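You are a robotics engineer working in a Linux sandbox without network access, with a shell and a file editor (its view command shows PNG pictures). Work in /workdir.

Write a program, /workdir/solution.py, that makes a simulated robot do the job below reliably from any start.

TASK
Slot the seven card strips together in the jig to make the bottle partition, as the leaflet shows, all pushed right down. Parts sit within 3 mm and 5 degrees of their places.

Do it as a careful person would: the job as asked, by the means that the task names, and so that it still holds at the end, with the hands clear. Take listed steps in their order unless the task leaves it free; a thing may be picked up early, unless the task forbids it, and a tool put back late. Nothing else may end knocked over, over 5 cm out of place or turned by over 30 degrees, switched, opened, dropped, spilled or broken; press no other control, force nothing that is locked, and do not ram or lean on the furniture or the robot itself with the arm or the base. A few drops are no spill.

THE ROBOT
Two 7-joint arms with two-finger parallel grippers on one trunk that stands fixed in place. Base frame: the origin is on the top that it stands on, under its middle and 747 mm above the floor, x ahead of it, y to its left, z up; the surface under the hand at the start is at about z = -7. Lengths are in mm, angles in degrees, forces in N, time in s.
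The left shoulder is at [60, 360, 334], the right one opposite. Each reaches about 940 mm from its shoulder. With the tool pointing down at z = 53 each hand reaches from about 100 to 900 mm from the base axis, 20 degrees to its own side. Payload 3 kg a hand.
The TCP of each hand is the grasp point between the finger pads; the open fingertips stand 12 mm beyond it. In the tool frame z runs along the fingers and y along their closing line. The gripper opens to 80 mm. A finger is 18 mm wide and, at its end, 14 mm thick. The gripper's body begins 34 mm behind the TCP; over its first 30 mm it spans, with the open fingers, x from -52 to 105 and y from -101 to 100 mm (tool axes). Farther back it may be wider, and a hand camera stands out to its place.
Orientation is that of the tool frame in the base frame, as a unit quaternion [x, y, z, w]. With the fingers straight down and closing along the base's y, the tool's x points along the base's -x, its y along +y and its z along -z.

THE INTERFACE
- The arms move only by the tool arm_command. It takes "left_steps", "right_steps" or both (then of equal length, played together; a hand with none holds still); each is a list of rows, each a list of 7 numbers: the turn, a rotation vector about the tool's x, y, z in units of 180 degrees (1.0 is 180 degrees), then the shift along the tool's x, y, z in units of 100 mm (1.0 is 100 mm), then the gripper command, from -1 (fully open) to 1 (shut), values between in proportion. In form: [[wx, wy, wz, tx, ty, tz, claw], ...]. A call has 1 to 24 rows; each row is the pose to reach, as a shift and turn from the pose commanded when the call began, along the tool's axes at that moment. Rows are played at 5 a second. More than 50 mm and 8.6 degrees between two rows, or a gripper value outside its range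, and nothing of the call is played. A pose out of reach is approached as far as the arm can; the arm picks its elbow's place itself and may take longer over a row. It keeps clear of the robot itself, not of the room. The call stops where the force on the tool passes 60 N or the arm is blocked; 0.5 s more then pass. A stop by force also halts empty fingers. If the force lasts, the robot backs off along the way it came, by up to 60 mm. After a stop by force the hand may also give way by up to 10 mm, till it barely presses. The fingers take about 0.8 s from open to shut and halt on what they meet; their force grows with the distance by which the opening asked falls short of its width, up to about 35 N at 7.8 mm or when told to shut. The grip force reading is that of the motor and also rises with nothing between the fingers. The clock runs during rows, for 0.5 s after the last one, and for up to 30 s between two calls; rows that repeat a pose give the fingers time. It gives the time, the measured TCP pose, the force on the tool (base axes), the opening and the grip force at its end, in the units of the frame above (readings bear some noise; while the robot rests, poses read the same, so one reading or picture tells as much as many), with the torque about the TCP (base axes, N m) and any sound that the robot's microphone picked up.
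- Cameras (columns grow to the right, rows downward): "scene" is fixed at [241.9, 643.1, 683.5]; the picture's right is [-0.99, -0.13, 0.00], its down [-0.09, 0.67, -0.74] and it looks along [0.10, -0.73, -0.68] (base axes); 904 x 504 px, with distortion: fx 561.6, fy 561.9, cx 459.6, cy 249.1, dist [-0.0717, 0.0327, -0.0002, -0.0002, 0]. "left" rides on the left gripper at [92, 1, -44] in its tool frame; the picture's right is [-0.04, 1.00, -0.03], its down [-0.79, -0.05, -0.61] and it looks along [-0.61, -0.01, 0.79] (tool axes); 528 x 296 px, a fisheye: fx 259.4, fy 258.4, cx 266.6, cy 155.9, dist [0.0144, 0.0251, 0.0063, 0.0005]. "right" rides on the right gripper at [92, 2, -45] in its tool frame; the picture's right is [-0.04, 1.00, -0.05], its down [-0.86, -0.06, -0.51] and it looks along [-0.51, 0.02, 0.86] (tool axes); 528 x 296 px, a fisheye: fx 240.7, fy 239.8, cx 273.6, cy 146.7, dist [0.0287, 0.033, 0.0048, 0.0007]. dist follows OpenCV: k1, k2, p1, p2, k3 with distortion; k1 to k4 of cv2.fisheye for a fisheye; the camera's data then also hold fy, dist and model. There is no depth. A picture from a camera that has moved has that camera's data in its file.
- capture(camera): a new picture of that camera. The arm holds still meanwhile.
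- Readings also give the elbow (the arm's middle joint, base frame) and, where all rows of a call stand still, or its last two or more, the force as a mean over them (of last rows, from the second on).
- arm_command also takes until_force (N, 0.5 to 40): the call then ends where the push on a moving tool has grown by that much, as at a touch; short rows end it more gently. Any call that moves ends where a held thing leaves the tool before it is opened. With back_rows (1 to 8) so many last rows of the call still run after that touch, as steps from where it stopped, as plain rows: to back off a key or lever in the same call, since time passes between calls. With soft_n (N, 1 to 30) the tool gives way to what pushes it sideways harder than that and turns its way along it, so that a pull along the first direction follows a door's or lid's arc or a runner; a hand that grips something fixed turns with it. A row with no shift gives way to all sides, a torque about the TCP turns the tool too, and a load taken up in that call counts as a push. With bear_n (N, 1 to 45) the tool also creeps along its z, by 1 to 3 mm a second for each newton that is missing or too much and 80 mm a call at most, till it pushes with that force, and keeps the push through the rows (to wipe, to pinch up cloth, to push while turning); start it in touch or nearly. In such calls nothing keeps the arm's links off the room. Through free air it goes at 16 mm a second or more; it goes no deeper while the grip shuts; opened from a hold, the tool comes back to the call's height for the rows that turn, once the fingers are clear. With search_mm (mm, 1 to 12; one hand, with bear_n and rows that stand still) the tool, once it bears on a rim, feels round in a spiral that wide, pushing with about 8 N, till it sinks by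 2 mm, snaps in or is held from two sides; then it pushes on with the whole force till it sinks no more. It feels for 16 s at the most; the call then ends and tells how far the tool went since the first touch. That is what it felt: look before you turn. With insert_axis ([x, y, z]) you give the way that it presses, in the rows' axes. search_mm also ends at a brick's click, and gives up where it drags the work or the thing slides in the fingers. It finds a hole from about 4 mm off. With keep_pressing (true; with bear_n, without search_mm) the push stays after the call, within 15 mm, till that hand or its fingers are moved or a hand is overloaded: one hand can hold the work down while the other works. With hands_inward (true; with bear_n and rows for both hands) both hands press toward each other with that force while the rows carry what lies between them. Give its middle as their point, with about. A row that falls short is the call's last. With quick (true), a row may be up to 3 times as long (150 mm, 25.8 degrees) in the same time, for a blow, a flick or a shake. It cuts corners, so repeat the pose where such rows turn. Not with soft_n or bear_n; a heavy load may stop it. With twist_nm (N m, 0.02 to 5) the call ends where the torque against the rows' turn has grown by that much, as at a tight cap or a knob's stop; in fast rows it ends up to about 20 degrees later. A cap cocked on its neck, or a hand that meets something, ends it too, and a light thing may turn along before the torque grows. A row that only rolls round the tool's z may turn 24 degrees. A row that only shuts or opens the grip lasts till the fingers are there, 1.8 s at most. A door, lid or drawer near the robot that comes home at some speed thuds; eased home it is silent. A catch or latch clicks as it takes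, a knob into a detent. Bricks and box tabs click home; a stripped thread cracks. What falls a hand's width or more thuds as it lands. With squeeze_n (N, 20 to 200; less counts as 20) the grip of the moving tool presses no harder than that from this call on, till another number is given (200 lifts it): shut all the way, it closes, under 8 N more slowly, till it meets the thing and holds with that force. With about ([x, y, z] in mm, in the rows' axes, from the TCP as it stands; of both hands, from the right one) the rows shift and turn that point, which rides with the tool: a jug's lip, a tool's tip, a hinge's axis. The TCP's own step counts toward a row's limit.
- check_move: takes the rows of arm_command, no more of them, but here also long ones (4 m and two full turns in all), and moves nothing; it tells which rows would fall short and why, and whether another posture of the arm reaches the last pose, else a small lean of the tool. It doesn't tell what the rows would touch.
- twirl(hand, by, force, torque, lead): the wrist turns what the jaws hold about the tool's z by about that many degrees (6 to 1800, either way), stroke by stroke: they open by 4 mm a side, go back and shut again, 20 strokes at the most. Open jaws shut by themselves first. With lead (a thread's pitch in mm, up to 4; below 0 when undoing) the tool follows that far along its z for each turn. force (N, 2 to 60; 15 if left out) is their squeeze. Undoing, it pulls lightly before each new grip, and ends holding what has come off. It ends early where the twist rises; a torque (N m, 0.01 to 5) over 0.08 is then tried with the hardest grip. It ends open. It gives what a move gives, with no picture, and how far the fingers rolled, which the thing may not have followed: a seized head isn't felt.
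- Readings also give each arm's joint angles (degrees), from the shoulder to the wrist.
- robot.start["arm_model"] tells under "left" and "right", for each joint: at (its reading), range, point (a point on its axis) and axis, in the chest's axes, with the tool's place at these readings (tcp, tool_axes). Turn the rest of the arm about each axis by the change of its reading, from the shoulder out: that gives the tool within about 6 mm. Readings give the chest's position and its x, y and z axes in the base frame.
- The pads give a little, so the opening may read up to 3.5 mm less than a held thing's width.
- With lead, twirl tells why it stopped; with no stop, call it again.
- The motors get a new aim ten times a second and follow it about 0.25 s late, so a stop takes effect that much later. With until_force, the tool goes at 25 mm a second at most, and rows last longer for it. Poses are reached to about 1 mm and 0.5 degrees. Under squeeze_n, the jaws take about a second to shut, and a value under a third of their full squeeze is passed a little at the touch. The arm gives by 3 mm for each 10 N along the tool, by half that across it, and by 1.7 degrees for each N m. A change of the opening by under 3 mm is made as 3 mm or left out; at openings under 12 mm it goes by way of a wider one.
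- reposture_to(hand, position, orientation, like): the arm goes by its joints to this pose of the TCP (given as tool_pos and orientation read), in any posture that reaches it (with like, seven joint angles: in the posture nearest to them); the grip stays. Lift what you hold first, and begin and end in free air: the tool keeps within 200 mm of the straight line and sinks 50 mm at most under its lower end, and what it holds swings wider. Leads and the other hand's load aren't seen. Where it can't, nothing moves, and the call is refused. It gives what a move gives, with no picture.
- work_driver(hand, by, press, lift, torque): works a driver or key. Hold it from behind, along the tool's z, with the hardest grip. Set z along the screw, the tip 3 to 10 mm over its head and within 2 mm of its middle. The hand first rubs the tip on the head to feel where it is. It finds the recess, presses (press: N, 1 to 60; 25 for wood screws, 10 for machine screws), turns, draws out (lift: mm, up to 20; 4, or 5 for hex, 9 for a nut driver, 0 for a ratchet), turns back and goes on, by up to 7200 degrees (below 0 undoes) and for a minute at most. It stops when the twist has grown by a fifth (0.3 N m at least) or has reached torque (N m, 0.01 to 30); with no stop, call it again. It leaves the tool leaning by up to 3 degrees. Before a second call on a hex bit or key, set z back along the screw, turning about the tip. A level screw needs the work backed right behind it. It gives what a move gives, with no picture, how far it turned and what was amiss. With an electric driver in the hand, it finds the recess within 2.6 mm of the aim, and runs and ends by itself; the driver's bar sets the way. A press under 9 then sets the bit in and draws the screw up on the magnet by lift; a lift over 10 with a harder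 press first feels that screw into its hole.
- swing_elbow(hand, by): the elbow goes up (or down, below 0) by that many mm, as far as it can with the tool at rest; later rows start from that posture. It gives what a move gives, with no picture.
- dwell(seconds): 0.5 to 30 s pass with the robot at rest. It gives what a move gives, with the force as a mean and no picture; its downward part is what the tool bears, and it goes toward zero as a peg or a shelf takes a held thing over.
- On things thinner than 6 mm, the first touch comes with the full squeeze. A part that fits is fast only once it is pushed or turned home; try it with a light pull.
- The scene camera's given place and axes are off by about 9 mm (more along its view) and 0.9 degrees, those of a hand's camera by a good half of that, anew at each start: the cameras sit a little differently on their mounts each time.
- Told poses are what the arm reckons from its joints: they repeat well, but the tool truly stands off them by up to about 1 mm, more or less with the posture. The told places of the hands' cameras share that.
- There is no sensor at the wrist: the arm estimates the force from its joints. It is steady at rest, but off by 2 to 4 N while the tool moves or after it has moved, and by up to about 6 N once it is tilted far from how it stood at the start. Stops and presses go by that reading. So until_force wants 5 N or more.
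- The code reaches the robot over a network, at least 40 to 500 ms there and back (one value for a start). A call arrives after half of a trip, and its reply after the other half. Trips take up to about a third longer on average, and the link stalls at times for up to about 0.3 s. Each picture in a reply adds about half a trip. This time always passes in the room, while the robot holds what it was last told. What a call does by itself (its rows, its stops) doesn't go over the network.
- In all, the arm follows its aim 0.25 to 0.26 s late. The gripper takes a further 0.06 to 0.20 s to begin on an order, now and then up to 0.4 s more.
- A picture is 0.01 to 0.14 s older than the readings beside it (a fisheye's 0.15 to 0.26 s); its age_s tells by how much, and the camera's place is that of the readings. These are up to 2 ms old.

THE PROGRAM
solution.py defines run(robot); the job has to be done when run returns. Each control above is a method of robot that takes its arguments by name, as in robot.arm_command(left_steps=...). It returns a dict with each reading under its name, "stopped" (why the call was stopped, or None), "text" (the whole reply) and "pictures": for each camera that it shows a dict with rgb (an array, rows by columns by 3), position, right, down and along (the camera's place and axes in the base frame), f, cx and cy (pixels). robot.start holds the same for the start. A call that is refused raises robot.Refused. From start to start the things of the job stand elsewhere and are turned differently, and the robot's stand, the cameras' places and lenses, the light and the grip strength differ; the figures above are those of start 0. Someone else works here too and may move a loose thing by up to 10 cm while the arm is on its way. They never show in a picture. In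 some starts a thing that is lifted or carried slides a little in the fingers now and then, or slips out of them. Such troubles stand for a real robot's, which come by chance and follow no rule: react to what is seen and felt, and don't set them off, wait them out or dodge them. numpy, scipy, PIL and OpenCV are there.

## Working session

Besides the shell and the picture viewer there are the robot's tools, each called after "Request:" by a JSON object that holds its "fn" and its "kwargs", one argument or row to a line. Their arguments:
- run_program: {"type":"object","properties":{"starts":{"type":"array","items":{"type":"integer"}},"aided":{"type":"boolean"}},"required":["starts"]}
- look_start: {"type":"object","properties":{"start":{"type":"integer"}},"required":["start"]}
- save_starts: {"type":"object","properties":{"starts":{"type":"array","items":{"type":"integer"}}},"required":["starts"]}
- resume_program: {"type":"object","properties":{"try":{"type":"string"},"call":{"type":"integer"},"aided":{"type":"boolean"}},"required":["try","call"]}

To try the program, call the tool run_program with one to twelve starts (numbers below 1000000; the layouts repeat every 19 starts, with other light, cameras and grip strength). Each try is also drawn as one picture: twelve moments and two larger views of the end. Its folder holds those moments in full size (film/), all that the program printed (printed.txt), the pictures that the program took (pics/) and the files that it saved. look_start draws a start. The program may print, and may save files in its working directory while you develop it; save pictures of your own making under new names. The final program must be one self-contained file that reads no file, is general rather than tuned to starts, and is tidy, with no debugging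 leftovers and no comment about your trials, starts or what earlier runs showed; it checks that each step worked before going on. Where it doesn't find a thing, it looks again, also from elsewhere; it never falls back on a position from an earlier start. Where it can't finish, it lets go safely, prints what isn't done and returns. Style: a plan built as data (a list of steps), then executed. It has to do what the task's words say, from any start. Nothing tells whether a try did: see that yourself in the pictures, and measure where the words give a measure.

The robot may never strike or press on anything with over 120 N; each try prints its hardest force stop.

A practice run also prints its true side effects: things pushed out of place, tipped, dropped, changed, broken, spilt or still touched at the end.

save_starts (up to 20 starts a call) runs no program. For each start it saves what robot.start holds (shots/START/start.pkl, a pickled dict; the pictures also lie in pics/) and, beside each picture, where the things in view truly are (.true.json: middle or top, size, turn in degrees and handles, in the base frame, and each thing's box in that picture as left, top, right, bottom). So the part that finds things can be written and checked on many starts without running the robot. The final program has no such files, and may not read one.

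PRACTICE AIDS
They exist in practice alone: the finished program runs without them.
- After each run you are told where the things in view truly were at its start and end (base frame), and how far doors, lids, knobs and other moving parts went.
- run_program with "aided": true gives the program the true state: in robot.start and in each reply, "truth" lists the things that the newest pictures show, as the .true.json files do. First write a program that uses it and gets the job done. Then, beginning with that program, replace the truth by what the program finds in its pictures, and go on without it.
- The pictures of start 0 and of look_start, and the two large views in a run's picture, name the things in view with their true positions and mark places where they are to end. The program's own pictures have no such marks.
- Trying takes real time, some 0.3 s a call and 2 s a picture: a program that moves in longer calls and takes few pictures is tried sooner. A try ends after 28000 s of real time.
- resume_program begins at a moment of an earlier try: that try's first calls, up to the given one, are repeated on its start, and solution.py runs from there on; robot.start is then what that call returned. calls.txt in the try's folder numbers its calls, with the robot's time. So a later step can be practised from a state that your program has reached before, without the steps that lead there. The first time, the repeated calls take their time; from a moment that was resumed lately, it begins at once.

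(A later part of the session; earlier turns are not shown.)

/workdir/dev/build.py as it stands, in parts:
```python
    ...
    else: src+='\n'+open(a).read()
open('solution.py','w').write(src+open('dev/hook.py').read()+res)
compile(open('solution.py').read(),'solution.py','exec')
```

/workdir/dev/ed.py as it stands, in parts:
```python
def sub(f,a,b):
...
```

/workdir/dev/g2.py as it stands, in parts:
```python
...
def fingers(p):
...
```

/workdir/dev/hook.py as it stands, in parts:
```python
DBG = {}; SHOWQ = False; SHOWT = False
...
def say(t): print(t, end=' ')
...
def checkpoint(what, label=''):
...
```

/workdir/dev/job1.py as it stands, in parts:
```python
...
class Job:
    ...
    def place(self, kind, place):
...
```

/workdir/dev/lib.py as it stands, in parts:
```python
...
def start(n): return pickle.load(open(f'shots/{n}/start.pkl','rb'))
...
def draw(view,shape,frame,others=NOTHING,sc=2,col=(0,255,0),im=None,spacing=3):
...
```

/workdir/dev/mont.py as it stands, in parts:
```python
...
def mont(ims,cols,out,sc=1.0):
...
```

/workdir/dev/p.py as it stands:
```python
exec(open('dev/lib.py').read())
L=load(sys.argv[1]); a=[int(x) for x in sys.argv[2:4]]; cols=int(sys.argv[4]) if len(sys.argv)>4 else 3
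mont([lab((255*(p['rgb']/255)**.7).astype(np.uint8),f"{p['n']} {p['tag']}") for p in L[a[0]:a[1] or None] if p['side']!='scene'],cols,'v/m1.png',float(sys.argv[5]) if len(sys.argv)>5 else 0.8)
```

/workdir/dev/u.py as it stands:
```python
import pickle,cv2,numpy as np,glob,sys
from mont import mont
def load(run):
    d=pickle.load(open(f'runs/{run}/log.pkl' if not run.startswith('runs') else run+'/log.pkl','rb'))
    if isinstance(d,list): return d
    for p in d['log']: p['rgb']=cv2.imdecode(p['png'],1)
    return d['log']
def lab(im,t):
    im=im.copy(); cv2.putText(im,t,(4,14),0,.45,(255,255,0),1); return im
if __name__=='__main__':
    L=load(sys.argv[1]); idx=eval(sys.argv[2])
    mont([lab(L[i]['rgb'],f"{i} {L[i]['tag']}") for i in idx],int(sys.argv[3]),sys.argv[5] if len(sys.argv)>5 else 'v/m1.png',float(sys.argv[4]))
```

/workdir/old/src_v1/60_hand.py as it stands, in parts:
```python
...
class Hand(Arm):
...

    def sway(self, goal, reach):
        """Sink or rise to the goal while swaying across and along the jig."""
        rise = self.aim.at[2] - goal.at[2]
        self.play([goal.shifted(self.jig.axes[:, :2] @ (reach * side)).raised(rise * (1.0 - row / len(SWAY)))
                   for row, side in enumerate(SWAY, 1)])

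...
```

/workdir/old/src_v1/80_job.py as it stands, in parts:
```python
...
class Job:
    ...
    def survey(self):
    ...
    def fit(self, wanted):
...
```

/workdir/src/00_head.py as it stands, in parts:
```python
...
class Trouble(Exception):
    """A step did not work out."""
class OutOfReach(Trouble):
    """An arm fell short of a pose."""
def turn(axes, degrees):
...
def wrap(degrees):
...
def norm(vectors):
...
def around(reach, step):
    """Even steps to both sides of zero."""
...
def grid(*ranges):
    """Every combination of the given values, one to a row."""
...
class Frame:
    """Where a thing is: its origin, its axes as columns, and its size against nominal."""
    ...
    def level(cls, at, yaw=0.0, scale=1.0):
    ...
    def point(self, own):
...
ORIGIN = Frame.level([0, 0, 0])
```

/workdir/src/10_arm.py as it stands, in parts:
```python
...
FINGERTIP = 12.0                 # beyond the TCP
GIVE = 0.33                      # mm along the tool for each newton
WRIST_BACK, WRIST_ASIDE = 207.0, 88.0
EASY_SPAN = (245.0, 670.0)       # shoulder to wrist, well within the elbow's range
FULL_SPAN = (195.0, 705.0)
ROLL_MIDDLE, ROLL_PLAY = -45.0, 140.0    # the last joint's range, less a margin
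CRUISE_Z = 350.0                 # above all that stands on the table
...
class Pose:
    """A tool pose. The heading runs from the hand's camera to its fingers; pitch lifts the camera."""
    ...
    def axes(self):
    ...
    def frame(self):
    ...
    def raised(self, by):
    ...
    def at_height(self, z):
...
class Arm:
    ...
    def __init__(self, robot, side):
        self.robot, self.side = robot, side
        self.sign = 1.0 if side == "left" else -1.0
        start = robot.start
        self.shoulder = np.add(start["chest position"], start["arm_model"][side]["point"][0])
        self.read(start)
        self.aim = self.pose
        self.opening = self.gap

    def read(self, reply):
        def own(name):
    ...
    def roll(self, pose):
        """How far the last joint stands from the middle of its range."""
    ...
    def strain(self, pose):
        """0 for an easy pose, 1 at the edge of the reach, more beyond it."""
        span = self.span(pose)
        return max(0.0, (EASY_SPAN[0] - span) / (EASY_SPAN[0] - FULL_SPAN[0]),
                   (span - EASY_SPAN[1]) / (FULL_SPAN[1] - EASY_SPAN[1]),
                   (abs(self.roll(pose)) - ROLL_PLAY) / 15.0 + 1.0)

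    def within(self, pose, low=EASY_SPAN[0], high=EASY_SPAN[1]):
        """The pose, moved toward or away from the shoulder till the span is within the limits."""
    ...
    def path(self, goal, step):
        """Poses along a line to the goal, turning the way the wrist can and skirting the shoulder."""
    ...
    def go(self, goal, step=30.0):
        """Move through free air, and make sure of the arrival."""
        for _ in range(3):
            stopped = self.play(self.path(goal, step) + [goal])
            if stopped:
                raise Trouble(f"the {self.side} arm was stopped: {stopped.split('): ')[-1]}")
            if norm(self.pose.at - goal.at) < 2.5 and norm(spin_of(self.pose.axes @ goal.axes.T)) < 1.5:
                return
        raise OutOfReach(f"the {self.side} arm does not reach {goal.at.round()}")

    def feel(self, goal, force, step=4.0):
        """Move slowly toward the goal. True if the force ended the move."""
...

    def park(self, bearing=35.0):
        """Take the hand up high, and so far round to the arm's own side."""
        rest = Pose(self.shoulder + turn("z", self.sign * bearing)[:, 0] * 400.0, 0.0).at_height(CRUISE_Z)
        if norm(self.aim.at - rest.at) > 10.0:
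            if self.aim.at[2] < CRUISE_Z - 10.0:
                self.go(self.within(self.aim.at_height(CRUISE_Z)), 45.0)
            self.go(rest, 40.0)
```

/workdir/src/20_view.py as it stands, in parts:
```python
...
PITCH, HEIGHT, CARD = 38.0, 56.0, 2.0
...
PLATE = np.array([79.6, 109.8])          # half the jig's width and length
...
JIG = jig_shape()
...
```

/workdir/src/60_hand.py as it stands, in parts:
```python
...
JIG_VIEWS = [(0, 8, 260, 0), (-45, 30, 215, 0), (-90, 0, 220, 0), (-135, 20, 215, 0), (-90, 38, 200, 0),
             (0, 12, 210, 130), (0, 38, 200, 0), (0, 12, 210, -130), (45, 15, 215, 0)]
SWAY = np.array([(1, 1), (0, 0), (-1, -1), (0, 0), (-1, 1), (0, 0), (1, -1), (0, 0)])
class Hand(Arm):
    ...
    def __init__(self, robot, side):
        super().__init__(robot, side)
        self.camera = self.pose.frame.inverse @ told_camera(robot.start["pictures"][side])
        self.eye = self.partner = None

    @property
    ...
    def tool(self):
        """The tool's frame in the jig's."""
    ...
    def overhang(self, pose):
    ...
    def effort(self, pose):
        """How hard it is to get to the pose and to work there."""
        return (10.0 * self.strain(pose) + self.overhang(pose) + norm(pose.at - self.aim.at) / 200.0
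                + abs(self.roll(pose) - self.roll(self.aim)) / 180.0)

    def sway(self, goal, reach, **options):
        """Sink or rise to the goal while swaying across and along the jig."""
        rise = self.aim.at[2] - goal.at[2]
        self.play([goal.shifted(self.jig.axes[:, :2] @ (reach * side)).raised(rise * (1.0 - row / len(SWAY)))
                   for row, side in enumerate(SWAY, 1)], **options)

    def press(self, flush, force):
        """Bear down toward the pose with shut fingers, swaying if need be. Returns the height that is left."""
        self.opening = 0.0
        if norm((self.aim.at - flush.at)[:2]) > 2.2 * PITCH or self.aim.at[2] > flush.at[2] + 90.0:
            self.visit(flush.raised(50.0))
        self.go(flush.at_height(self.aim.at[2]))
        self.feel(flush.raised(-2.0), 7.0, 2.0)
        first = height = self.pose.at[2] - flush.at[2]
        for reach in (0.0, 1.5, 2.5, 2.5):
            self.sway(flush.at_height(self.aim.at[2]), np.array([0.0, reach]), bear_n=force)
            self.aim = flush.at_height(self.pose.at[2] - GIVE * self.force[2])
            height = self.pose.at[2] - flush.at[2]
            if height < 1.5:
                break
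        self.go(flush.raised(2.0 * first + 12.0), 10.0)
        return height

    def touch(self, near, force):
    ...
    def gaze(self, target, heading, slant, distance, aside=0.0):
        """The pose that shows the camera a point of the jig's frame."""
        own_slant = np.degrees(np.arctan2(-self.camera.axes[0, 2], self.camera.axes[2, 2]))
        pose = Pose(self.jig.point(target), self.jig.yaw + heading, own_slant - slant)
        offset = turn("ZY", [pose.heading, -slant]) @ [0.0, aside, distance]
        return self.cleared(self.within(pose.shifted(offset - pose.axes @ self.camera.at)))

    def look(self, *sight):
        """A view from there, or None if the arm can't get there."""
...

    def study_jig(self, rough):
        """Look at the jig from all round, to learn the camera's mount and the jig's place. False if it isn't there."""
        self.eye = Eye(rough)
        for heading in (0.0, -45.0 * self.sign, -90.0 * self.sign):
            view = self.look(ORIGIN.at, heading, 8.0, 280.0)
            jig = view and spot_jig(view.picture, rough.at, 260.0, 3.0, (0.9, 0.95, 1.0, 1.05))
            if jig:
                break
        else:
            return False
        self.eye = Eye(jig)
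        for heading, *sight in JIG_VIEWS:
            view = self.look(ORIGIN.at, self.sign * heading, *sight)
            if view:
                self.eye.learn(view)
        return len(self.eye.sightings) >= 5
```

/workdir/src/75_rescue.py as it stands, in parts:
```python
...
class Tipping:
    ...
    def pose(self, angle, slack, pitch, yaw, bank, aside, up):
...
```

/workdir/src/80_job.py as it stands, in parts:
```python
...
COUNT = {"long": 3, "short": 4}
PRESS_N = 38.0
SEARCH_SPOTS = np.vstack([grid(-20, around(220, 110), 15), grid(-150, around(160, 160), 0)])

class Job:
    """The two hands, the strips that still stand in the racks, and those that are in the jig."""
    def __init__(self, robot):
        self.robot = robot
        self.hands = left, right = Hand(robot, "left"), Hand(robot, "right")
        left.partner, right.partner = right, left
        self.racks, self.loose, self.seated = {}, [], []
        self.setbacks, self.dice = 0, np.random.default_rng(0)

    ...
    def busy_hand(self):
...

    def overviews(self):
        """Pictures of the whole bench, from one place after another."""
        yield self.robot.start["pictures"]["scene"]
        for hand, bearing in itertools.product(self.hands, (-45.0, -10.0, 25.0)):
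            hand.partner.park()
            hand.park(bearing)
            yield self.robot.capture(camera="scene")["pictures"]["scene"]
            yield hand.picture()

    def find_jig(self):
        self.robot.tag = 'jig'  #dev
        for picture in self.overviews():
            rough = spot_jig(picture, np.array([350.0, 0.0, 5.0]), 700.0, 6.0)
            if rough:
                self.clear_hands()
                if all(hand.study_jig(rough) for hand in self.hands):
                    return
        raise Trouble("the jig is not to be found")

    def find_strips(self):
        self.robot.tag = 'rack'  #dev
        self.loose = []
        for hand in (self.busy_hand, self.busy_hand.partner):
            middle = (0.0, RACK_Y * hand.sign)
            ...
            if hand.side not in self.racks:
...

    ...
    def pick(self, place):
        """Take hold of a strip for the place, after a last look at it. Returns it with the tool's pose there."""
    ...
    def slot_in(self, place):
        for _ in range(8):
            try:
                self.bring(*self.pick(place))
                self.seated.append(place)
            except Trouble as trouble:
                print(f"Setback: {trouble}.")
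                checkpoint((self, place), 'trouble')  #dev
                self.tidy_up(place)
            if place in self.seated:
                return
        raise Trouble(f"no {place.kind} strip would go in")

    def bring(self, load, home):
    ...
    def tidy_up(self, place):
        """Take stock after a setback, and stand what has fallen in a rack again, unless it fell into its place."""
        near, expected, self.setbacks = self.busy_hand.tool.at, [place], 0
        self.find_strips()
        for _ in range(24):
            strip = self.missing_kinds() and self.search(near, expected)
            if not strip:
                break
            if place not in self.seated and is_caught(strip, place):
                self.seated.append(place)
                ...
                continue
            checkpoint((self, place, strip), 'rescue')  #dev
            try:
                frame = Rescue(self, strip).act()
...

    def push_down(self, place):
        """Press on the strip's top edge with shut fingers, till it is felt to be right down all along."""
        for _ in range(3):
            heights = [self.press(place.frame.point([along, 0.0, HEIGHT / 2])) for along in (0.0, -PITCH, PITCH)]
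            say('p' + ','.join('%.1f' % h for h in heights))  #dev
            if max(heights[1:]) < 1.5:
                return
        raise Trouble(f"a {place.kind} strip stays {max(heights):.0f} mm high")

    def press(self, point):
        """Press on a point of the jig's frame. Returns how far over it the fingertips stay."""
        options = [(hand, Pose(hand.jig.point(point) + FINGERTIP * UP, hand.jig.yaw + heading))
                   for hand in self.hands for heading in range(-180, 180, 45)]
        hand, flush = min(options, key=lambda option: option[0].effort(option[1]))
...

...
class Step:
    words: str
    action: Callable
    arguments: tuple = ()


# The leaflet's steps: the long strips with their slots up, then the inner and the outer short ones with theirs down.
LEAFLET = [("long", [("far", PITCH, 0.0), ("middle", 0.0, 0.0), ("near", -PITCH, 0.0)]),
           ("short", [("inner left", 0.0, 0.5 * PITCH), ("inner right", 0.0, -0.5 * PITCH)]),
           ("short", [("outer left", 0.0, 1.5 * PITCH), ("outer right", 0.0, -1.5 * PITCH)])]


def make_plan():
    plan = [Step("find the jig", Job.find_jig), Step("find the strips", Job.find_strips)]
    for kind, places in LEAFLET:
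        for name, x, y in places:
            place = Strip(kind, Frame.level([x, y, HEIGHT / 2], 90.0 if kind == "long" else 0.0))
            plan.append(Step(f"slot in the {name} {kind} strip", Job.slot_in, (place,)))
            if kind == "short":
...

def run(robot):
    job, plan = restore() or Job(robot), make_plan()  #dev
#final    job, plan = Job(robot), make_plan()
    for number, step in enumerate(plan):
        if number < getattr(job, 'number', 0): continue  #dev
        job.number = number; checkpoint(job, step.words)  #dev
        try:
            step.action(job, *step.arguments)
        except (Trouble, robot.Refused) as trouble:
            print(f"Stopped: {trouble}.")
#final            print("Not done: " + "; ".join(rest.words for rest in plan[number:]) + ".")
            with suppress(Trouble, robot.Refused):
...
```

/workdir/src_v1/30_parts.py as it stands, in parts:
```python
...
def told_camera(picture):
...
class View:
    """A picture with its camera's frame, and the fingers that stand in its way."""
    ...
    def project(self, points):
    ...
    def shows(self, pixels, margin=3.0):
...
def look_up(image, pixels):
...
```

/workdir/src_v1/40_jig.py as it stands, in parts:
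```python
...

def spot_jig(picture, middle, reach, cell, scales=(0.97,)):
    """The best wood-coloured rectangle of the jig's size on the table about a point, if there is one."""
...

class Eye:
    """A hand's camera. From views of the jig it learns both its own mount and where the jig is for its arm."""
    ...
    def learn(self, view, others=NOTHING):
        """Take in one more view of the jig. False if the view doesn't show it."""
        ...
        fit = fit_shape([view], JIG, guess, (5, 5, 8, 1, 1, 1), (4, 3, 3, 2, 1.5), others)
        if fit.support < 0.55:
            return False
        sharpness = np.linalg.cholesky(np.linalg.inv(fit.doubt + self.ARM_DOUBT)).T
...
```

```bash
cd /workdir && python3 - <<'E'
import sys; sys.path.insert(0,'dev')
from ed import sub
f='src/10_arm.py'
sub(f,"GIVE = 0.33                      #","GIVE = 0.3                       #")
sub(f,"        self.opening = self.gap\n","        self.opening = self.gap\n        self.missed = []\n")
sub(f,'''        """0 for an easy pose, 1 at the edge of the reach, more beyond it."""
        span = self.span(pose)
        return max(0.0, (EASY_SPAN[0] - span) / (EASY_SPAN[0] - FULL_SPAN[0]),
                   (span - EASY_SPAN[1]) / (FULL_SPAN[1] - EASY_SPAN[1]),
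                   (abs(self.roll(pose)) - ROLL_PLAY) / 15.0 + 1.0)
''','''        """0 for an easy pose, 1 at the edge of the reach; more beyond it, and near poses that the arm has missed."""
        span = self.span(pose)
        misses = sum(norm((pose.at - other.at)[:2]) < 100.0 and abs(wrap(pose.heading - other.heading)) < 40.0
                     for other in self.missed)
        return 0.3 * misses + max(0.0, (EASY_SPAN[0] - span) / (EASY_SPAN[0] - FULL_SPAN[0]),
                                  (span - EASY_SPAN[1]) / (FULL_SPAN[1] - EASY_SPAN[1]),
                                  (abs(self.roll(pose)) - ROLL_PLAY) / 15.0 + 1.0)
''')
sub(f,"                return\n        raise OutOfReach(","                return\n        self.missed.append(goal)\n        raise OutOfReach(")
f='src/60_hand.py'
sub(f,'''        return (10.0 * self.strain(pose) + self.overhang(pose) + norm(pose.at - self.aim.at) / 200.0
''','''        across = max(-self.sign * pose.at[1] - 150.0, 0.0)
        return (10.0 * self.strain(pose) + self.overhang(pose) + across / 40.0 + norm(pose.at - self.aim.at) / 200.0
''')
sub(f,"    def sway(self, goal, reach, **options):","    def sway(self, goal, reach):")
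sub(f,"for row, side in enumerate(SWAY, 1)], **options)","for row, side in enumerate(SWAY, 1)])")
sub(f,'''        self.feel(flush.raised(-2.0), 7.0, 2.0)
        first = height = self.pose.at[2] - flush.at[2]
        for reach in (0.0, 1.5, 2.5, 2.5):
            self.sway(flush.at_height(self.aim.at[2]), np.array([0.0, reach]), bear_n=force)
            self.aim = flush.at_height(self.pose.at[2] - GIVE * self.force[2])
            height = self.pose.at[2] - flush.at[2]
            if height < 1.5:
                break
''','''        self.feel(flush.raised(-2.0), 7.0, 2.0)
        first = height = self.pose.at[2] - flush.at[2]
        stalls = 0
        while stalls < 4:
            sink = GIVE * np.clip(force - self.force[2], 0.0, force)
            self.sway(flush.at_height(self.aim.at[2] - sink), np.array([0.0, min(1.5 * stalls, 2.5)]))
            before, height = height, min(height, self.pose.at[2] - flush.at[2])
            stalls += before - height < 1.0
            if height < 1.5:
                break
''')
f='src/80_job.py'
sub(f,"PRESS_N = 38.0","PRESS_N = 36.0")
sub(f,"        self.setbacks, self.dice = 0, np.random.default_rng(0)","        self.upset, self.setbacks, self.dice = False, 0, np.random.default_rng(0)")
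sub(f,'''        for _ in range(8):
            try:
                self.bring(*self.pick(place))
                self.seated.append(place)
            except Trouble as trouble:
                print(f"Setback: {trouble}.")
                checkpoint((self, place), 'trouble')  #dev
                self.tidy_up(place)
            if place in self.seated:
                return
        raise Trouble(f"no {place.kind} strip would go in")
''','''        """Bring a strip from its rack to the place, after tidying up if the last try at that went wrong."""
        if self.upset:
            self.tidy_up(place)
        if place not in self.seated:
            self.upset = True
            self.bring(*self.pick(place))
            self.seated.append(place)
        self.upset = False
''')
sub(f,'''        """Press on the strip's top edge with shut fingers, till it is felt to be right down all along."""
        for _ in range(3):
            heights = [self.press(place.frame.point([along, 0.0, HEIGHT / 2])) for along in (0.0, -PITCH, PITCH)]
            say('p' + ','.join('%.1f' % h for h in heights))  #dev
            if max(heights[1:]) < 1.5:
                return
        raise Trouble(f"a {place.kind} strip stays {max(heights):.0f} mm high")
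''','''        """Press on the strip's top edge with shut fingers, and feel that it is right down at both ends."""
        _, *ends = (self.press(place.frame.point([along, 0.0, HEIGHT / 2])) for along in (0.0, -PITCH, PITCH))
        say('p' + ','.join('%.1f' % h for h in (_, *ends)))  #dev
        if max(ends) > 1.5:
            raise Trouble(f"a {place.kind} strip stays {max(ends):.0f} mm high")
''')
sub(f,'''        """Press on a point of the jig's frame. Returns how far over it the fingertips stay."""''','''        """Press on a point of the jig's frame, askew so that no strip gets between the fingers."""''')
sub(f,"for heading in range(-180, 180, 45)]","for heading in range(-150, 180, 30) if heading % 90]")
sub(f,'''    arguments: tuple = ()

''','''    arguments: tuple = ()
    tries: int = 4

    def perform(self, job):
        """Try the step till it works. False if it doesn't."""
        for _ in range(self.tries):
            checkpoint(job, self.words)  #dev
            try:
                self.action(job, *self.arguments)
                return True
            except (Trouble, job.robot.Refused) as trouble:
                print(f"Setback: {trouble}.")
        return False

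''')
sub(f,"Job.slot_in, (place,)))","Job.slot_in, (place,), tries=9))")
sub(f,'''        job.number = number; checkpoint(job, step.words)  #dev
        try:
            step.action(job, *step.arguments)
        except (Trouble, robot.Refused) as trouble:
            print(f"Stopped: {trouble}.")
#final ''','''        job.number = number  #dev
        if before(job, step): return  #dev
        if not step.perform(job):
            print('FAILED', step.words)  #dev
#final ''')
sub(f,"            checkpoint((self, place, strip), 'rescue')  #dev\n","")
sub(f,"        near, expected, self.setbacks = self.busy_hand.tool.at, [place], 0\n        self.find_strips()\n        for _ in range(24):\n",
"        near, expected, self.setbacks = self.busy_hand.tool.at, [place], 0\n#final        self.find_strips()\n        if 'again' in vars(self): near, expected, self.setbacks = vars(self).pop('again')  #dev\n        else: self.find_strips()  #dev\n        for _ in range(24):\n            self.again = near, expected, self.setbacks; checkpoint(self, 'search'); del self.again  #dev\n")
open('dev/hook.py','a').write('''
if 'before' not in globals():
    def before(job, step): pass
''')
open('dev/x9.py','w').write('''
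def before(job, step):
    if not hasattr(job, 'drops'):
        rng = np.random.default_rng(int(abs(job.robot.start['pictures']['scene']['position'][0])*1000))
        n = rng.integers(0, 7); job.drops = {int(k): int(rng.integers(13, 32)) for k in (n, min(n+1, 6), max(n-1, 0))}
    job.robot.drop_in = None
    if step.action is Job.slot_in:
        i = len(job.seated)
        if not job.drops and not job.upset: return True
        if i in job.drops: job.robot.drop_in = job.drops.pop(i); print(f'\\nDROP{i}', end=' ')
''')
E
python3 dev/build.py dev/x9.py
```

```text
(no output)
```

Request:
{"fn": "run_program", "kwargs": {
  "starts": [44,50,56],
  "aided": true
}}

```text
start 44: the program ran to its end; ended at 2233 s after 1432 calls; force stops 0; side effects: none; picture: runs/055_start44/film.png
truly, at the start (base frame, mm): 
truly, at the end (base frame, mm): long strip middle [356.0, 97.0, 33.0], turned -14.0 degrees; long strip middle [243.0, -344.0, 33.0], turned 166.0 degrees; long strip middle [260.0, -279.0, 33.0], turned 166.0 degrees; short strip middle [339.0, 33.0, 33.0], turned 166.0 degrees; short strip middle [252.0, -312.0, 33.0], turned -14.0 degrees; short strip middle [347.0, 65.0, 33.0], turned 166.0 degrees; short strip middle [235.0, -376.0, 33.0], turned -14.0 degrees; title cover middle [367.0, 542.0, 18.0], turned -104.0 degrees; cut board pile middle [446.0, -540.0, 18.0], turned -16.0 degrees; spine cloth roll middle [266.0, -544.0, 10.0], turned -117.0 degrees; binding nut middle [327.0, 418.0, 4.0], turned 128.0 degrees; red swatch middle [351.0, 366.0, 17.0], turned -104.0 degrees; orange swatch middle [511.0, 326.0, 17.0], turned -104.0 degrees; cream swatch middle [311.0, 298.0, 17.0], turned -104.0 degrees
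Setback: the jig is not to be found.
Setback: the jig is not to be found.
Setback: the jig is not to be found.
Setback: the jig is not to be found.
FAILED find the jig

END l-544,-34,28/0 l-999,-31,28/0 l-932,-31,28/0 s-610,-33,28/0 s-966,-32,28/0 s-577,-33,28/0 s-1032,-31,28/0
real 1689 cpu 448

start 50: the program ran to its end; ended at 1759 s after 1163 calls; force stops 0; side effects: none; picture: runs/055_start50/film.png
truly, at the start (base frame, mm): long strip middle [306.0, 235.0, 36.0], turned 0.0 degrees; long strip middle [306.0, 201.0, 36.0], turned 0.0 degrees; long strip middle [306.0, 168.0, 36.0], turned 0.0 degrees; short strip middle [308.0, -153.0, 36.0], turned 0.0 degrees; short strip middle [308.0, -187.0, 36.0], turned 0.0 degrees; short strip middle [309.0, -221.0, 36.0], turned 0.0 degrees; short strip middle [309.0, -254.0, 36.0], turned 0.0 degrees; spine cloth roll middle [534.0, 246.0, 13.0], turned 135.0 degrees; leaflet middle [563.0, -58.0, 138.0], turned -85.0 degrees; green swatch middle [388.0, 343.0, 19.0], turned -90.0 degrees; spine cloth roll middle [392.0, -306.0, 13.0], turned -123.0 degrees; cut board pile middle [543.0, -409.0, 19.0], turned 39.0 degrees; leaflet middle [582.0, 583.0, 138.0], turned -90.0 degrees; blue swatch middle [365.0, 417.0, 19.0], turned -95.0 degrees; orange swatch middle [398.0, 495.0, 19.0], turned -90.0 degrees
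truly, at the end (base frame, mm): long strip middle [306.0, 235.0, 36.0], turned 0.0 degrees; long strip middle [306.0, 201.0, 36.0], turned 0.0 degrees; long strip middle [306.0, 168.0, 36.0], turned 0.0 degrees; short strip middle [308.0, -153.0, 36.0], turned 0.0 degrees; short strip middle [308.0, -187.0, 36.0], turned 0.0 degrees; short strip middle [309.0, -221.0, 36.0], turned 0.0 degrees; short strip middle [309.0, -254.0, 36.0], turned 0.0 degrees; leaflet middle [582.0, 583.0, 138.0], turned -90.0 degrees; orange swatch middle [398.0, 495.0, 19.0], turned -90.0 degrees; red swatch middle [261.0, 494.0, 19.0], turned -89.0 degrees; blue swatch middle [365.0, 417.0, 19.0], turned -95.0 degrees; title cover middle [204.0, 668.0, 19.0], turned -90.0 degrees; cut board pile middle [543.0, -409.0, 19.0], turned 39.0 degrees; cream swatch middle [212.0, 418.0, 19.0], turned -90.0 degrees; green swatch middle [388.0, 343.0, 19.0], turned -90.0 degrees; binding nut middle [133.0, 534.0, 5.0], turned 84.0 degrees
Setback: the left arm was stopped: the arm was blocked; the commanded pose is now the measured one.
Setback: the left arm was stopped: the arm was blocked; the commanded pose is now the measured one.
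Setback: the left arm was stopped: the arm was blocked; the commanded pose is now the measured one.
Setback: the left arm was stopped: the arm was blocked (hand on something outside); the commanded pose is now the measured one.
FAILED find the jig

END l-260,367,31/0 l-260,333,31/0 l-260,300,31/0 s-258,-21,31/0 s-258,-55,31/0 s-257,-89,31/0 s-257,-122,31/0
real 1325 cpu 360

start 56: the program ran to its end; ended at 500 s after 301 calls; force stops 0; side effects: the hand isn't clear of part long; part long was dropped, not set down; picture: runs/055_start56/film.png
truly, at the start (base frame, mm): long strip middle [210.0, -221.0, 24.0], turned -13.0 degrees; long strip middle [237.0, -129.0, 24.0], turned 167.0 degrees; long strip middle [230.0, -160.0, 24.0], turned -13.0 degrees; short strip middle [317.0, 220.0, 24.0], turned 167.0 degrees; short strip middle [310.0, 189.0, 24.0], turned -13.0 degrees; short strip middle [223.0, -191.0, 24.0], turned -13.0 degrees; short strip middle [324.0, 251.0, 24.0], turned -13.0 degrees; leaflet middle [502.0, -9.0, 118.0], turned -95.0 degrees; green swatch middle [429.0, 339.0, 9.0], turned -103.0 degrees; spine cloth roll middle [585.0, 287.0, 3.0], turned -122.0 degrees; cut board pile middle [454.0, -371.0, 47.0], turned 29.0 degrees; blue swatch middle [423.0, 416.0, 9.0], turned -104.0 degrees; orange swatch middle [467.0, 499.0, 9.0], turned -120.0 degrees; leaflet middle [673.0, 528.0, 118.0], turned -103.0 degrees; spine cloth roll middle [318.0, -323.0, 3.0], turned -150.0 degrees; purple swatch middle [269.0, 375.0, 9.0], turned -103.0 degrees
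truly, at the end (base frame, mm): long strip middle [238.0, 33.0, 28.0], turned -103.0 degrees; long strip middle [273.0, 25.0, 28.0], turned 77.0 degrees; long strip middle [307.0, 16.0, 28.0], turned -103.0 degrees; short strip middle [317.0, 220.0, 24.0], turned 167.0 degrees; short strip middle [310.0, 189.0, 24.0], turned -13.0 degrees; short strip middle [277.0, 42.0, 28.0], turned -13.0 degrees; short strip middle [324.0, 251.0, 24.0], turned -13.0 degrees; leaflet middle [502.0, -9.0, 118.0], turned -95.0 degrees; green swatch middle [429.0, 339.0, 9.0], turned -103.0 degrees; red swatch middle [336.0, 521.0, 9.0], turned -105.0 degrees; purple swatch middle [269.0, 375.0, 9.0], turned -103.0 degrees; orange swatch middle [467.0, 499.0, 9.0], turned -120.0 degrees; title cover middle [325.0, 697.0, 10.0], turned -103.0 degrees; spine cloth roll middle [318.0, -323.0, 3.0], turned -150.0 degrees; spine cloth roll middle [585.0, 287.0, 3.0], turned -122.0 degrees; binding nut middle [241.0, 567.0, -4.0], turned 103.0 degrees
lL-0.1 
DROP1 Setback: a long strip slipped out of the fingers.
<-4,2,84 t170 y-89 w8 TRUE 0,0,28 t0> lift lay Setback: the fingers do not hold the long strip.
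<0,0,28 t2 y-89 w9> p0.0,-0.0,0.2 
DROP2 Setback: the right arm was stopped: test drop, held thing left.
lL-0.1 
DROP3 Setback: a short strip slipped out of the fingers.
<-3,19,67 t1 y0 w15> p0.3,0.1,0.3 p0.4,0.3,0.5 
END l-35,0,26/2 l1,0,26/0 l36,-1,26/0 s0,200,22/0 s0,169,22/0 s1,18,26/0 s0,232,22/0
real 370 cpu 52
```

```bash
cd /workdir && ls runs/055_start44/pics | head -8; head -30 runs/055_start50/trace.txt | cut -c1-160; head -30 runs/055_start44/trace.txt | cut -c1-160; ls shots
```

```text
000_left.json
000_left.png
000_right.json
000_right.png
000_scene.json
000_scene.png
010_left.json
010_left.png
   # CHECKPOINT 0 find the jig
1 t2 arm l [634.5 219.3 350.0] h0.0 p0.0 b0.0 F[-1.5 0.8 -1.9] g80.0 NEWl[306.0 235.0 36.0] y0 t0 NEWl[306.0 201.0 36.0] y0 t0 NEWl[306.0 168.0 36.0] y0 t0 NEWs
2 t5 arm l [387.4 589.6 350.1] h0.0 p0.0 b0.0 F[-0.5 -1.6 -0.5] g80.0   
3 t8 arm r [387.8 -589.4 350.3] h0.0 p0.0 b0.0 F[-0.5 1.3 1.4] g80.0   
4 t10 arm l [24.6 4.3 345.2] h-0.1 p26.3 b-0.1 F[-1.5 0.5 -0.7] g80.0   
5 t12 arm l [24.0 5.3 193.1] h-0.1 p26.3 b-0.1 F[-1.7 -0.7 0.0] g80.0   
6 t12 arm l [24.0 5.2 193.3] h-0.1 p26.3 b-0.1 F[-1.6 -0.6 0.3] g80.0   
7 capture left #0 jig
8 t15 arm l [26.9 4.9 173.7] h0.2 p26.7 b0.2 F[-1.9 0.6 0.5] g80.0   
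9 t16 arm l [26.9 4.9 173.7] h0.3 p26.7 b0.2 F[-1.8 0.7 0.4] g80.0   
10 capture left #1 jig
11 t19 arm l [-9.4 15.8 132.3] h-45.0 p4.4 b0.1 F[-1.3 -0.2 0.6] g80.0   
12 t20 arm l [-9.4 15.7 132.3] h-45.0 p4.4 b0.1 F[-1.3 -0.1 0.7] g80.0   
13 capture left #2 jig
14 t23 arm l [5.4 -50.9 128.5] h-90.1 p34.5 b-0.2 F[-1.5 0.8 -0.8] g80.0   
15 t24 arm l [5.4 -50.8 128.4] h-89.9 p34.4 b-0.2 F[-1.6 0.8 -0.7] g80.0   
16 capture left #3 jig
17 t28 arm l [7.9 -4.8 133.2] h-135.1 p14.5 b0.1 F[-1.2 -1.2 -0.9] g80.0   
18 t28 arm l [7.9 -4.8 133.2] h-134.9 p14.5 b0.1 F[-1.2 -1.1 -1.0] g80.0   
19 capture left #4 jig
20 t31 arm l [5.1 26.5 116.5] h-90.2 p-3.8 b-0.1 F[-2.4 0.2 -0.2] g80.0   
21 t32 arm l [5.0 26.6 116.5] h-90.3 p-3.7 b-0.1 F[-2.2 -0.0 -0.2] g80.0   
22 capture left #5 jig
23 t37 arm l [25.2 135.1 126.8] h0.2 p22.3 b-0.2 F[-2.0 -0.2 0.1] g80.0   
24 t38 arm l [25.2 135.0 126.8] h0.1 p22.3 b-0.1 F[-1.9 -0.4 0.0] g80.0   
25 capture left #6 jig
26 t40 arm l [-26.9 4.4 116.7] h0.2 p-3.6 b0.3 F[-0.4 1.0 -0.6] g80.0   
27 t41 arm l [-26.8 4.6 116.6] h0.2 p-3.4 b0.3 F[-0.3 1.0 -0.5] g80.0   
28 capture left #7 jig
29 t44 arm l [24.6 -125.5 126.0] h-0.3 p22.5 b-0.1 F[-0.8 0.2 -1.0] g80.0   
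   # CHECKPOINT 0 find the jig
1 t2 arm r [572.8 -359.5 350.2] h0.0 p0.0 b0.0 F[-0.7 0.6 -1.0] g79.9   
2 t4 arm r [387.3 -589.3 349.7] h-0.1 p-0.1 b0.0 F[-0.6 0.6 -0.7] g79.9   
3 t5 arm l [575.9 -71.0 350.2] h0.0 p0.0 b0.0 F[-0.2 0.7 0.2] g79.9   
4 t10 arm l [386.6 589.3 349.7] h0.0 p0.0 b-0.1 F[1.5 0.5 0.2] g79.9 NEWl[356.0 97.0 33.0] y-14 t0 NEWl[243.0 -344.0 33.0] y-14 t0 NEWl[260.0 -279.0 33.0] y-14 
5 t13 arm l [15.8 6.0 345.0] h-0.1 p29.7 b-0.2 F[1.2 0.9 1.0] g79.9   
6 t14 arm l [15.5 6.5 195.6] h-0.1 p29.7 b-0.1 F[0.8 -1.2 0.9] g79.9   
7 t15 arm l [15.5 6.6 195.4] h-0.1 p29.7 b-0.1 F[0.7 -1.2 0.9] g79.9   
8 capture left #0 jig
9 t18 arm l [17.9 6.2 175.4] h-0.2 p29.7 b0.1 F[2.4 1.0 0.0] g79.9   
10 t19 arm l [17.9 6.0 175.5] h-0.2 p29.6 b-0.1 F[2.6 1.1 -0.2] g79.9   
11 capture left #1 jig
12 t22 arm l [-14.6 22.5 131.5] h-45.1 p7.5 b0.0 F[0.4 -0.2 0.0] g79.9   
13 t23 arm l [-14.5 22.7 131.4] h-45.0 p7.6 b-0.0 F[0.5 -0.2 -0.1] g79.9   
14 capture left #2 jig
15 t27 arm l [6.3 -42.4 131.0] h-90.0 p37.7 b-0.0 F[0.6 1.6 -0.8] g79.9   
16 t28 arm l [6.5 -42.3 131.2] h-89.8 p37.6 b0.0 F[0.6 1.6 -0.8] g79.9   
17 capture left #3 jig
18 t31 arm l [6.7 -1.4 133.0] h-135.0 p17.8 b0.1 F[0.4 -1.1 0.6] g79.9   
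19 t32 arm l [6.9 -1.5 133.0] h-134.9 p17.8 b0.1 F[0.4 -1.1 0.5] g79.9   
20 capture left #4 jig
21 t35 arm l [6.4 35.6 114.6] h-89.9 p-0.4 b-0.1 F[-0.7 -1.2 0.4] g79.9   
22 t36 arm l [6.4 35.6 114.5] h-89.9 p-0.4 b-0.1 F[-0.6 -1.2 0.5] g79.9   
23 capture left #5 jig
24 t41 arm l [15.7 135.4 127.2] h0.1 p25.4 b0.2 F[1.0 -0.4 1.6] g79.9   
25 t42 arm l [15.7 135.3 127.2] h-0.0 p25.4 b0.2 F[1.0 -0.4 1.6] g79.9   
26 capture left #6 jig
27 t45 arm l [-35.9 6.3 114.3] h0.0 p-0.2 b-0.1 F[0.1 -0.4 0.3] g79.9   
28 t46 arm l [-35.8 6.4 114.2] h0.0 p-0.2 b-0.1 F[0.0 -0.5 0.3] g79.9   
29 capture left #7 jig
0
1
10
11
12
13
14
15
16
17
18
19
2
20
21
22
23
24
25
26
27
28
29
3
30
31
32
33
34
35
36
37
38
39
4
5
6
7
8
9
```

Request:
{"fn": "save_starts", "kwargs": {
  "starts": [44,50,100,101,102,103,104,105,106,107,108,109,110,111,112,113,114,115,116,117]
}}

```text
shots/44: start.pkl, 
shots/50: start.pkl, pics/000_scene.true.json, pics/000_right.true.json, pics/000_left.true.json
shots/100: start.pkl, pics/000_scene.true.json, pics/000_right.true.json, pics/000_left.true.json
shots/101: start.pkl, 
shots/102: start.pkl, pics/000_scene.true.json, pics/000_right.true.json, pics/000_left.true.json
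shots/103: start.pkl, pics/000_scene.true.json, pics/000_right.true.json, pics/000_left.true.json
shots/104: start.pkl, pics/000_scene.true.json, pics/000_right.true.json, pics/000_left.true.json
shots/105: start.pkl, pics/000_scene.true.json, pics/000_right.true.json, pics/000_left.true.json
shots/106: start.pkl, 
shots/107: start.pkl, pics/000_scene.true.json, pics/000_right.true.json, pics/000_left.true.json
shots/108: start.pkl, pics/000_scene.true.json, pics/000_right.true.json, pics/000_left.true.json
shots/109: start.pkl, pics/000_scene.true.json, pics/000_right.true.json, pics/000_left.true.json
shots/110: start.pkl, pics/000_scene.true.json, pics/000_right.true.json, pics/000_left.true.json
shots/111: start.pkl, pics/000_scene.true.json, pics/000_right.true.json, pics/000_left.true.json
shots/112: start.pkl, 
shots/113: start.pkl, pics/000_scene.true.json, pics/000_right.true.json, pics/000_left.true.json
shots/114: start.pkl, pics/000_scene.true.json, pics/000_right.true.json, pics/000_left.true.json
shots/115: start.pkl, pics/000_scene.true.json, pics/000_right.true.json, pics/000_left.true.json
shots/116: start.pkl, 
shots/117: start.pkl, pics/000_scene.true.json, pics/000_right.true.json, pics/000_left.true.json
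```

```bash
cd /workdir && cat > dev/j1.py <<'E'
exec(open('dev/lib.py').read())
ims=[]
for n in [44,50,101,106,112,116]:
    s=start(n); print(n,list(s['pictures']),s['text'][-200:].replace('\n',' | '))
    p=s['pictures']['scene']; j=spot_jig(p,np.array([350.,0,5]),700.,6.)
    v=View(p,told_camera(p))
    im=draw(v,JIG,j,sc=1,spacing=1) if j else p['rgb'].copy()
    ims.append(lab(im,f'{n} {j and j.at}'))
mont(ims,2,'v/m1.png',0.85)
E
python3 dev/j1.py
```

```text
44 ['scene', 'right', 'left'] : 0.0 | right_joint angles: [0.6, 1.0, -0.6, 131.9, 0.1, 47.1, 0.0] | right_elbow: [148.0, -360.2, 649.1] | chest position: [-0.1, 0.1, 333.8] | chest axes: [[1.0, 0.0, 0.0], [0.0, 1.0, 0.0], [0.0, 0.0, 1.0]]
50 ['scene', 'right', 'left']  0.1 | right_joint angles: [14.8, -12.1, 6.6, 129.7, 1.6, 62.3, 20.5] | right_elbow: [71.0, -346.9, 660.0] | chest position: [0.0, 0.0, 334.0] | chest axes: [[1.0, 0.0, 0.0], [0.0, 1.0, 0.0], [0.0, 0.0, 1.0]]
101 ['scene', 'right', 'left'] , 0.9, -0.6, 131.9, 0.0, 47.1, 0.0] | right_elbow: [148.0, -360.0, 649.1] | chest position: [-0.1, 0.2, 333.9] | chest axes: [[1.0, 0.0, 0.0], [0.0, 1.0, 0.0], [0.0, 0.0, 1.0]] | head pan, tilt: [-10.9, 64.6]
106 ['scene', 'right', 'left'] ht_joint angles: [16.2, 4.9, 5.3, 111.1, -0.5, 64.1, 21.7] | right_elbow: [162.0, -321.9, 642.0] | chest position: [-0.2, 0.0, 334.0] | chest axes: [[1.0, -0.0001, 0.0], [0.0001, 1.0, 0.0], [0.0, 0.0, 1.0]]
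112 ['scene', 'right', 'left'] right_joint angles: [1.3, -13.3, 1.1, 143.4, 0.3, 49.9, 2.2] | right_elbow: [66.9, -357.9, 661.1] | chest position: [0.1, 0.1, 334.0] | chest axes: [[1.0, -0.0002, 0.0], [0.0002, 1.0, 0.0], [0.0, 0.0, 1.0]]
116 ['scene', 'right', 'left'] ht_joint angles: [20.4, 24.6, 4.7, 90.1, -2.1, 65.3, 25.7] | right_elbow: [251.0, -282.0, 587.1] | chest position: [-0.1, 0.2, 334.0] | chest axes: [[1.0, 0.0005, 0.0], [-0.0005, 1.0, 0.0], [0.0, 0.0, 1.0]]
```

View /workdir/v/m1.png

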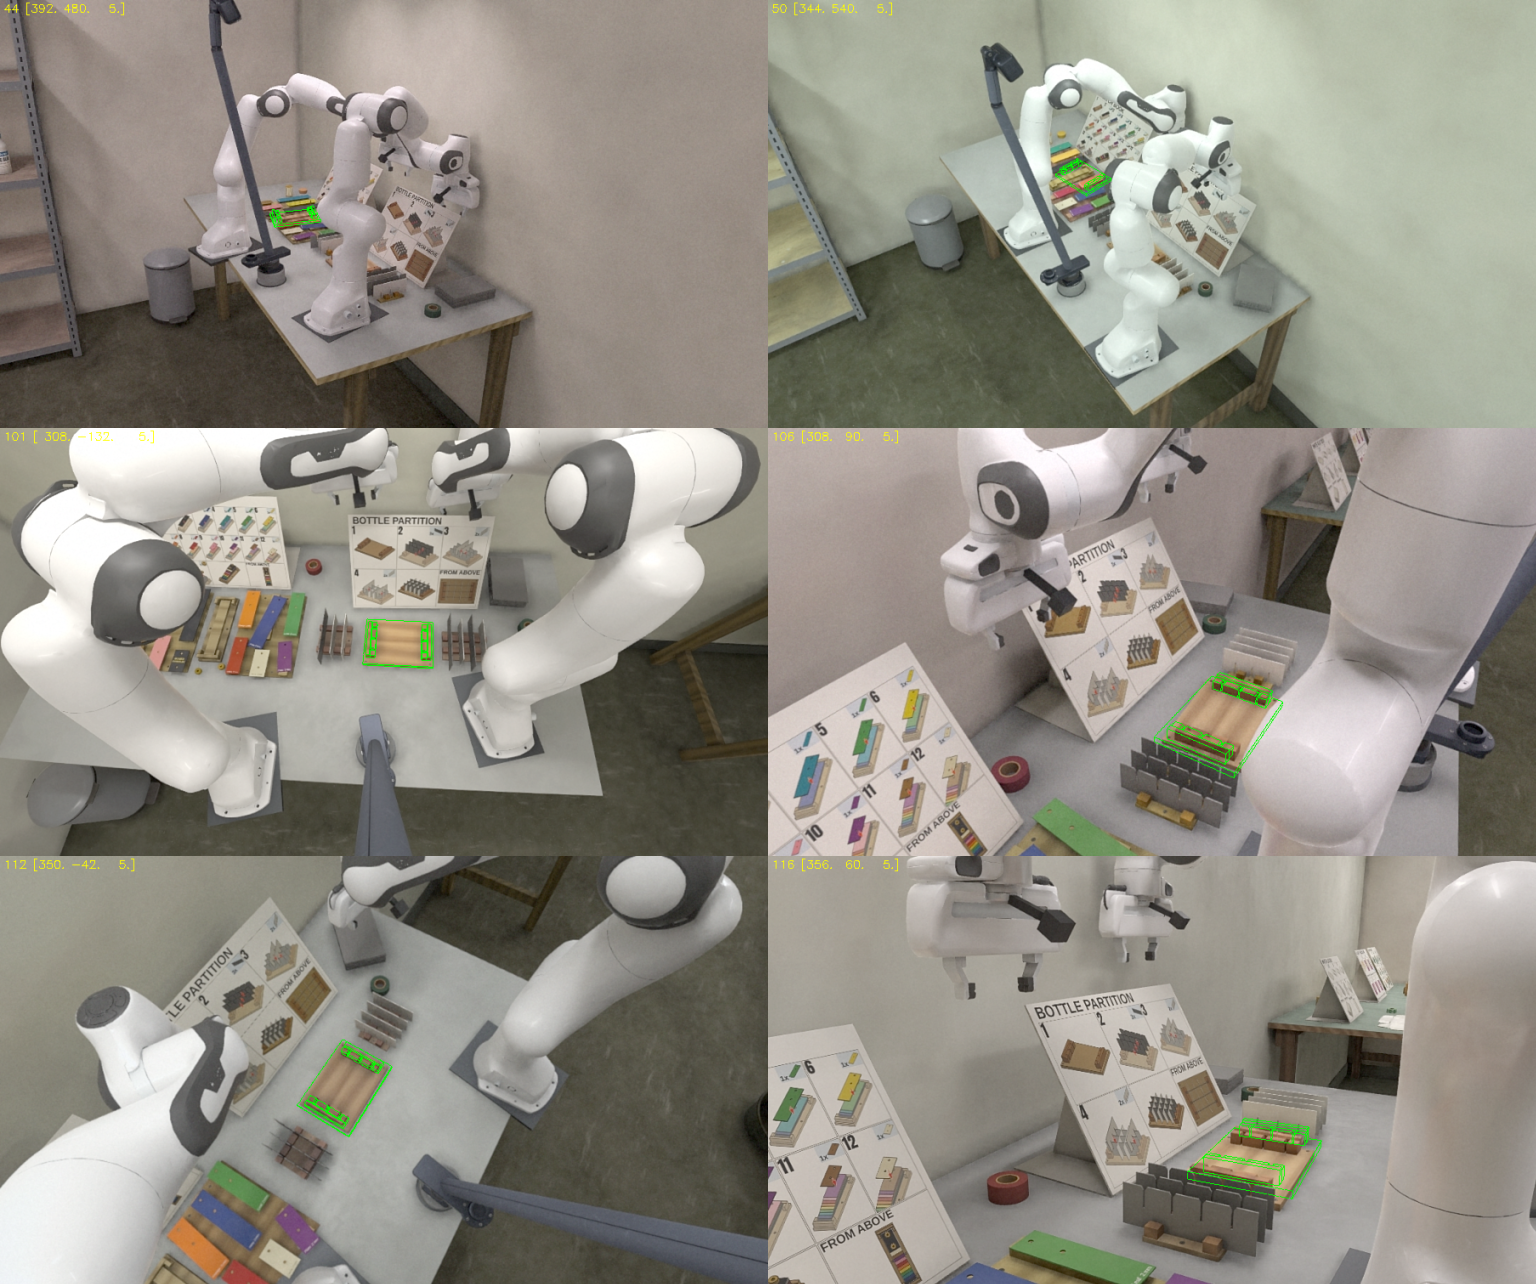

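```bash
cd /workdir && python3 - <<'E'
import sys,re; sys.path.insert(0,'dev')
from ed import sub
f='src/40_jig.py'
s=open(f).read()
a=s.index('def spot_jig'); b=s.index('class Eye')
s=s[:a]+'''def wooden_plates(picture, count=3, cell=4.0):
    """Frames for the jig: the best wood-coloured rectangles of its size on the table under the camera."""
    view, steps, near = View(picture, told_camera(picture)), around(420.0, cell), around(170.0, cell)
    ground = view.camera.at * [1.0, 1.0, 0.0] + grid(steps, steps, 5.0).reshape(len(steps), -1, 3)
    pixels = view.project(ground)
    shown = view.shows(pixels)
    colours = look_up(picture["rgb"], pixels) + 4.0
    tints = colours / colours.sum(-1, keepdims=True)
    red, green, blue = np.moveaxis(tints / np.median(tints[shown], 0), -1, 0)
    hue = (green - blue) / np.maximum(red - blue, 1e-3)
    wood = np.clip((red - blue) / (red + blue) / 0.1 - 0.8, 0.0, 1.0) * (hue > 0.15) * (hue < 1.0) * shown
    window, forms, worth = grid(near, near).reshape(len(near), -1, 2), grid(around(88.0, 2.0), (0.92, 0.97, 1.02)), []
    for yaw, scale in forms:
        outside = (np.abs(window @ turn("z", yaw)[:2, :2]) - scale * PLATE).max(-1)
        plate, rim = outside < 0.0, (outside >= 0.0) & (outside < 25.0)
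        worth.append(cv2.filter2D(wood, -1, plate / plate.sum() - rim / rim.sum(), borderType=cv2.BORDER_CONSTANT))
    form, worth = np.argmax(worth, 0), np.max(worth, 0)
    for _ in range(count):
        best = np.unravel_index(worth.argmax(), worth.shape)
        DBG['wood'] = worth[best]  #dev
        worth[norm(ground - ground[best]) < PLATE[0]] = -1.0
        yield Frame.level(ground[best], *forms[form[best]])


'''+s[b:]
s=s.replace("        if fit.support < 0.55:\n","        DBG['support'] = fit.support  #dev\n        if fit.support < 0.55:\n")
open(f,'w').write(s)
f='src/60_hand.py'
s=open(f).read()
a=s.index('    def study_jig')
s=s[:a]+'''    def survey(self, x, y):
        """Look down on a spot of the bench from high up. Returns the jig's frame if the picture shows it."""
        self.partner.park()
        self.cruise(self.within(Pose(np.array([x, y, CRUISE_Z]), 0.0, self.slant)))
        picture = self.picture()
        for eye in map(Eye, wooden_plates(picture)):
            if eye.learn(eye.view(picture, self.pose.frame, self.gap)):
                return eye.jig
        return None

    def study_jig(self, rough):
        """Look at the jig from all round, to learn the camera's mount and the jig's place. False if it isn't there."""
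        self.eye = Eye(rough)
        for heading, *sight in JIG_VIEWS:
            view = self.look(ORIGIN.at, self.sign * heading, *sight)
            if view and not self.eye.learn(view) and not self.eye.sightings:
                break
        return len(self.eye.sightings) >= 5
'''
s=s.replace('''        own_slant = np.degrees(np.arctan2(-self.camera.axes[0, 2], self.camera.axes[2, 2]))
''','').replace("own_slant - slant","self.slant - slant")
s=s.replace("        self.eye = self.partner = None\n","        self.slant = np.degrees(np.arctan2(-self.camera.axes[0, 2], self.camera.axes[2, 2]))\n        self.eye = self.partner = None\n")
open(f,'w').write(s)
f='src/10_arm.py'
s=open(f).read()
a=s.index('    def park(')
s=s[:a]+'''    def cruise(self, goal):
        """Go up high, and on to a pose up there."""
        if norm(self.aim.at - goal.at) > 10.0:
            if self.aim.at[2] < CRUISE_Z - 10.0:
                self.go(self.within(self.aim.at_height(CRUISE_Z)), 45.0)
            self.go(goal, 40.0)

    def park(self):
        self.cruise(Pose(self.shoulder + turn("z", 35.0 * self.sign)[:, 0] * 400.0, 0.0).at_height(CRUISE_Z))
'''
open(f,'w').write(s)
f='src/80_job.py'
s=open(f).read()
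a=s.index('    def overviews'); b=s.index('    def find_strips')
s=s[:a]+'''    def find_jig(self):
        self.robot.tag = 'jig'  #dev
        for x, y in SURVEY_SPOTS:
            rough = self.hands[y < 0].survey(x, y)
            if rough and all(hand.study_jig(rough) for hand in self.hands):
                return
        raise Trouble("the jig is not to be found")

'''+s[b:]
s=s.replace("SEARCH_SPOTS =","SURVEY_SPOTS = [(x, y) for x in (380, 560) for y in (40, -200, 280, -440, 520)]      # in the base frame\nSEARCH_SPOTS =")
open(f,'w').write(s)
open('dev/x10.py','w').write('''
def run(robot):
    job = Job(robot)
    for x, y in SURVEY_SPOTS[:5]:
        j = job.hands[y < 0].survey(x, y); say(j and j.at.round())
''')
E
python3 dev/build.py dev/x10.py
```

```text
(no output)
```

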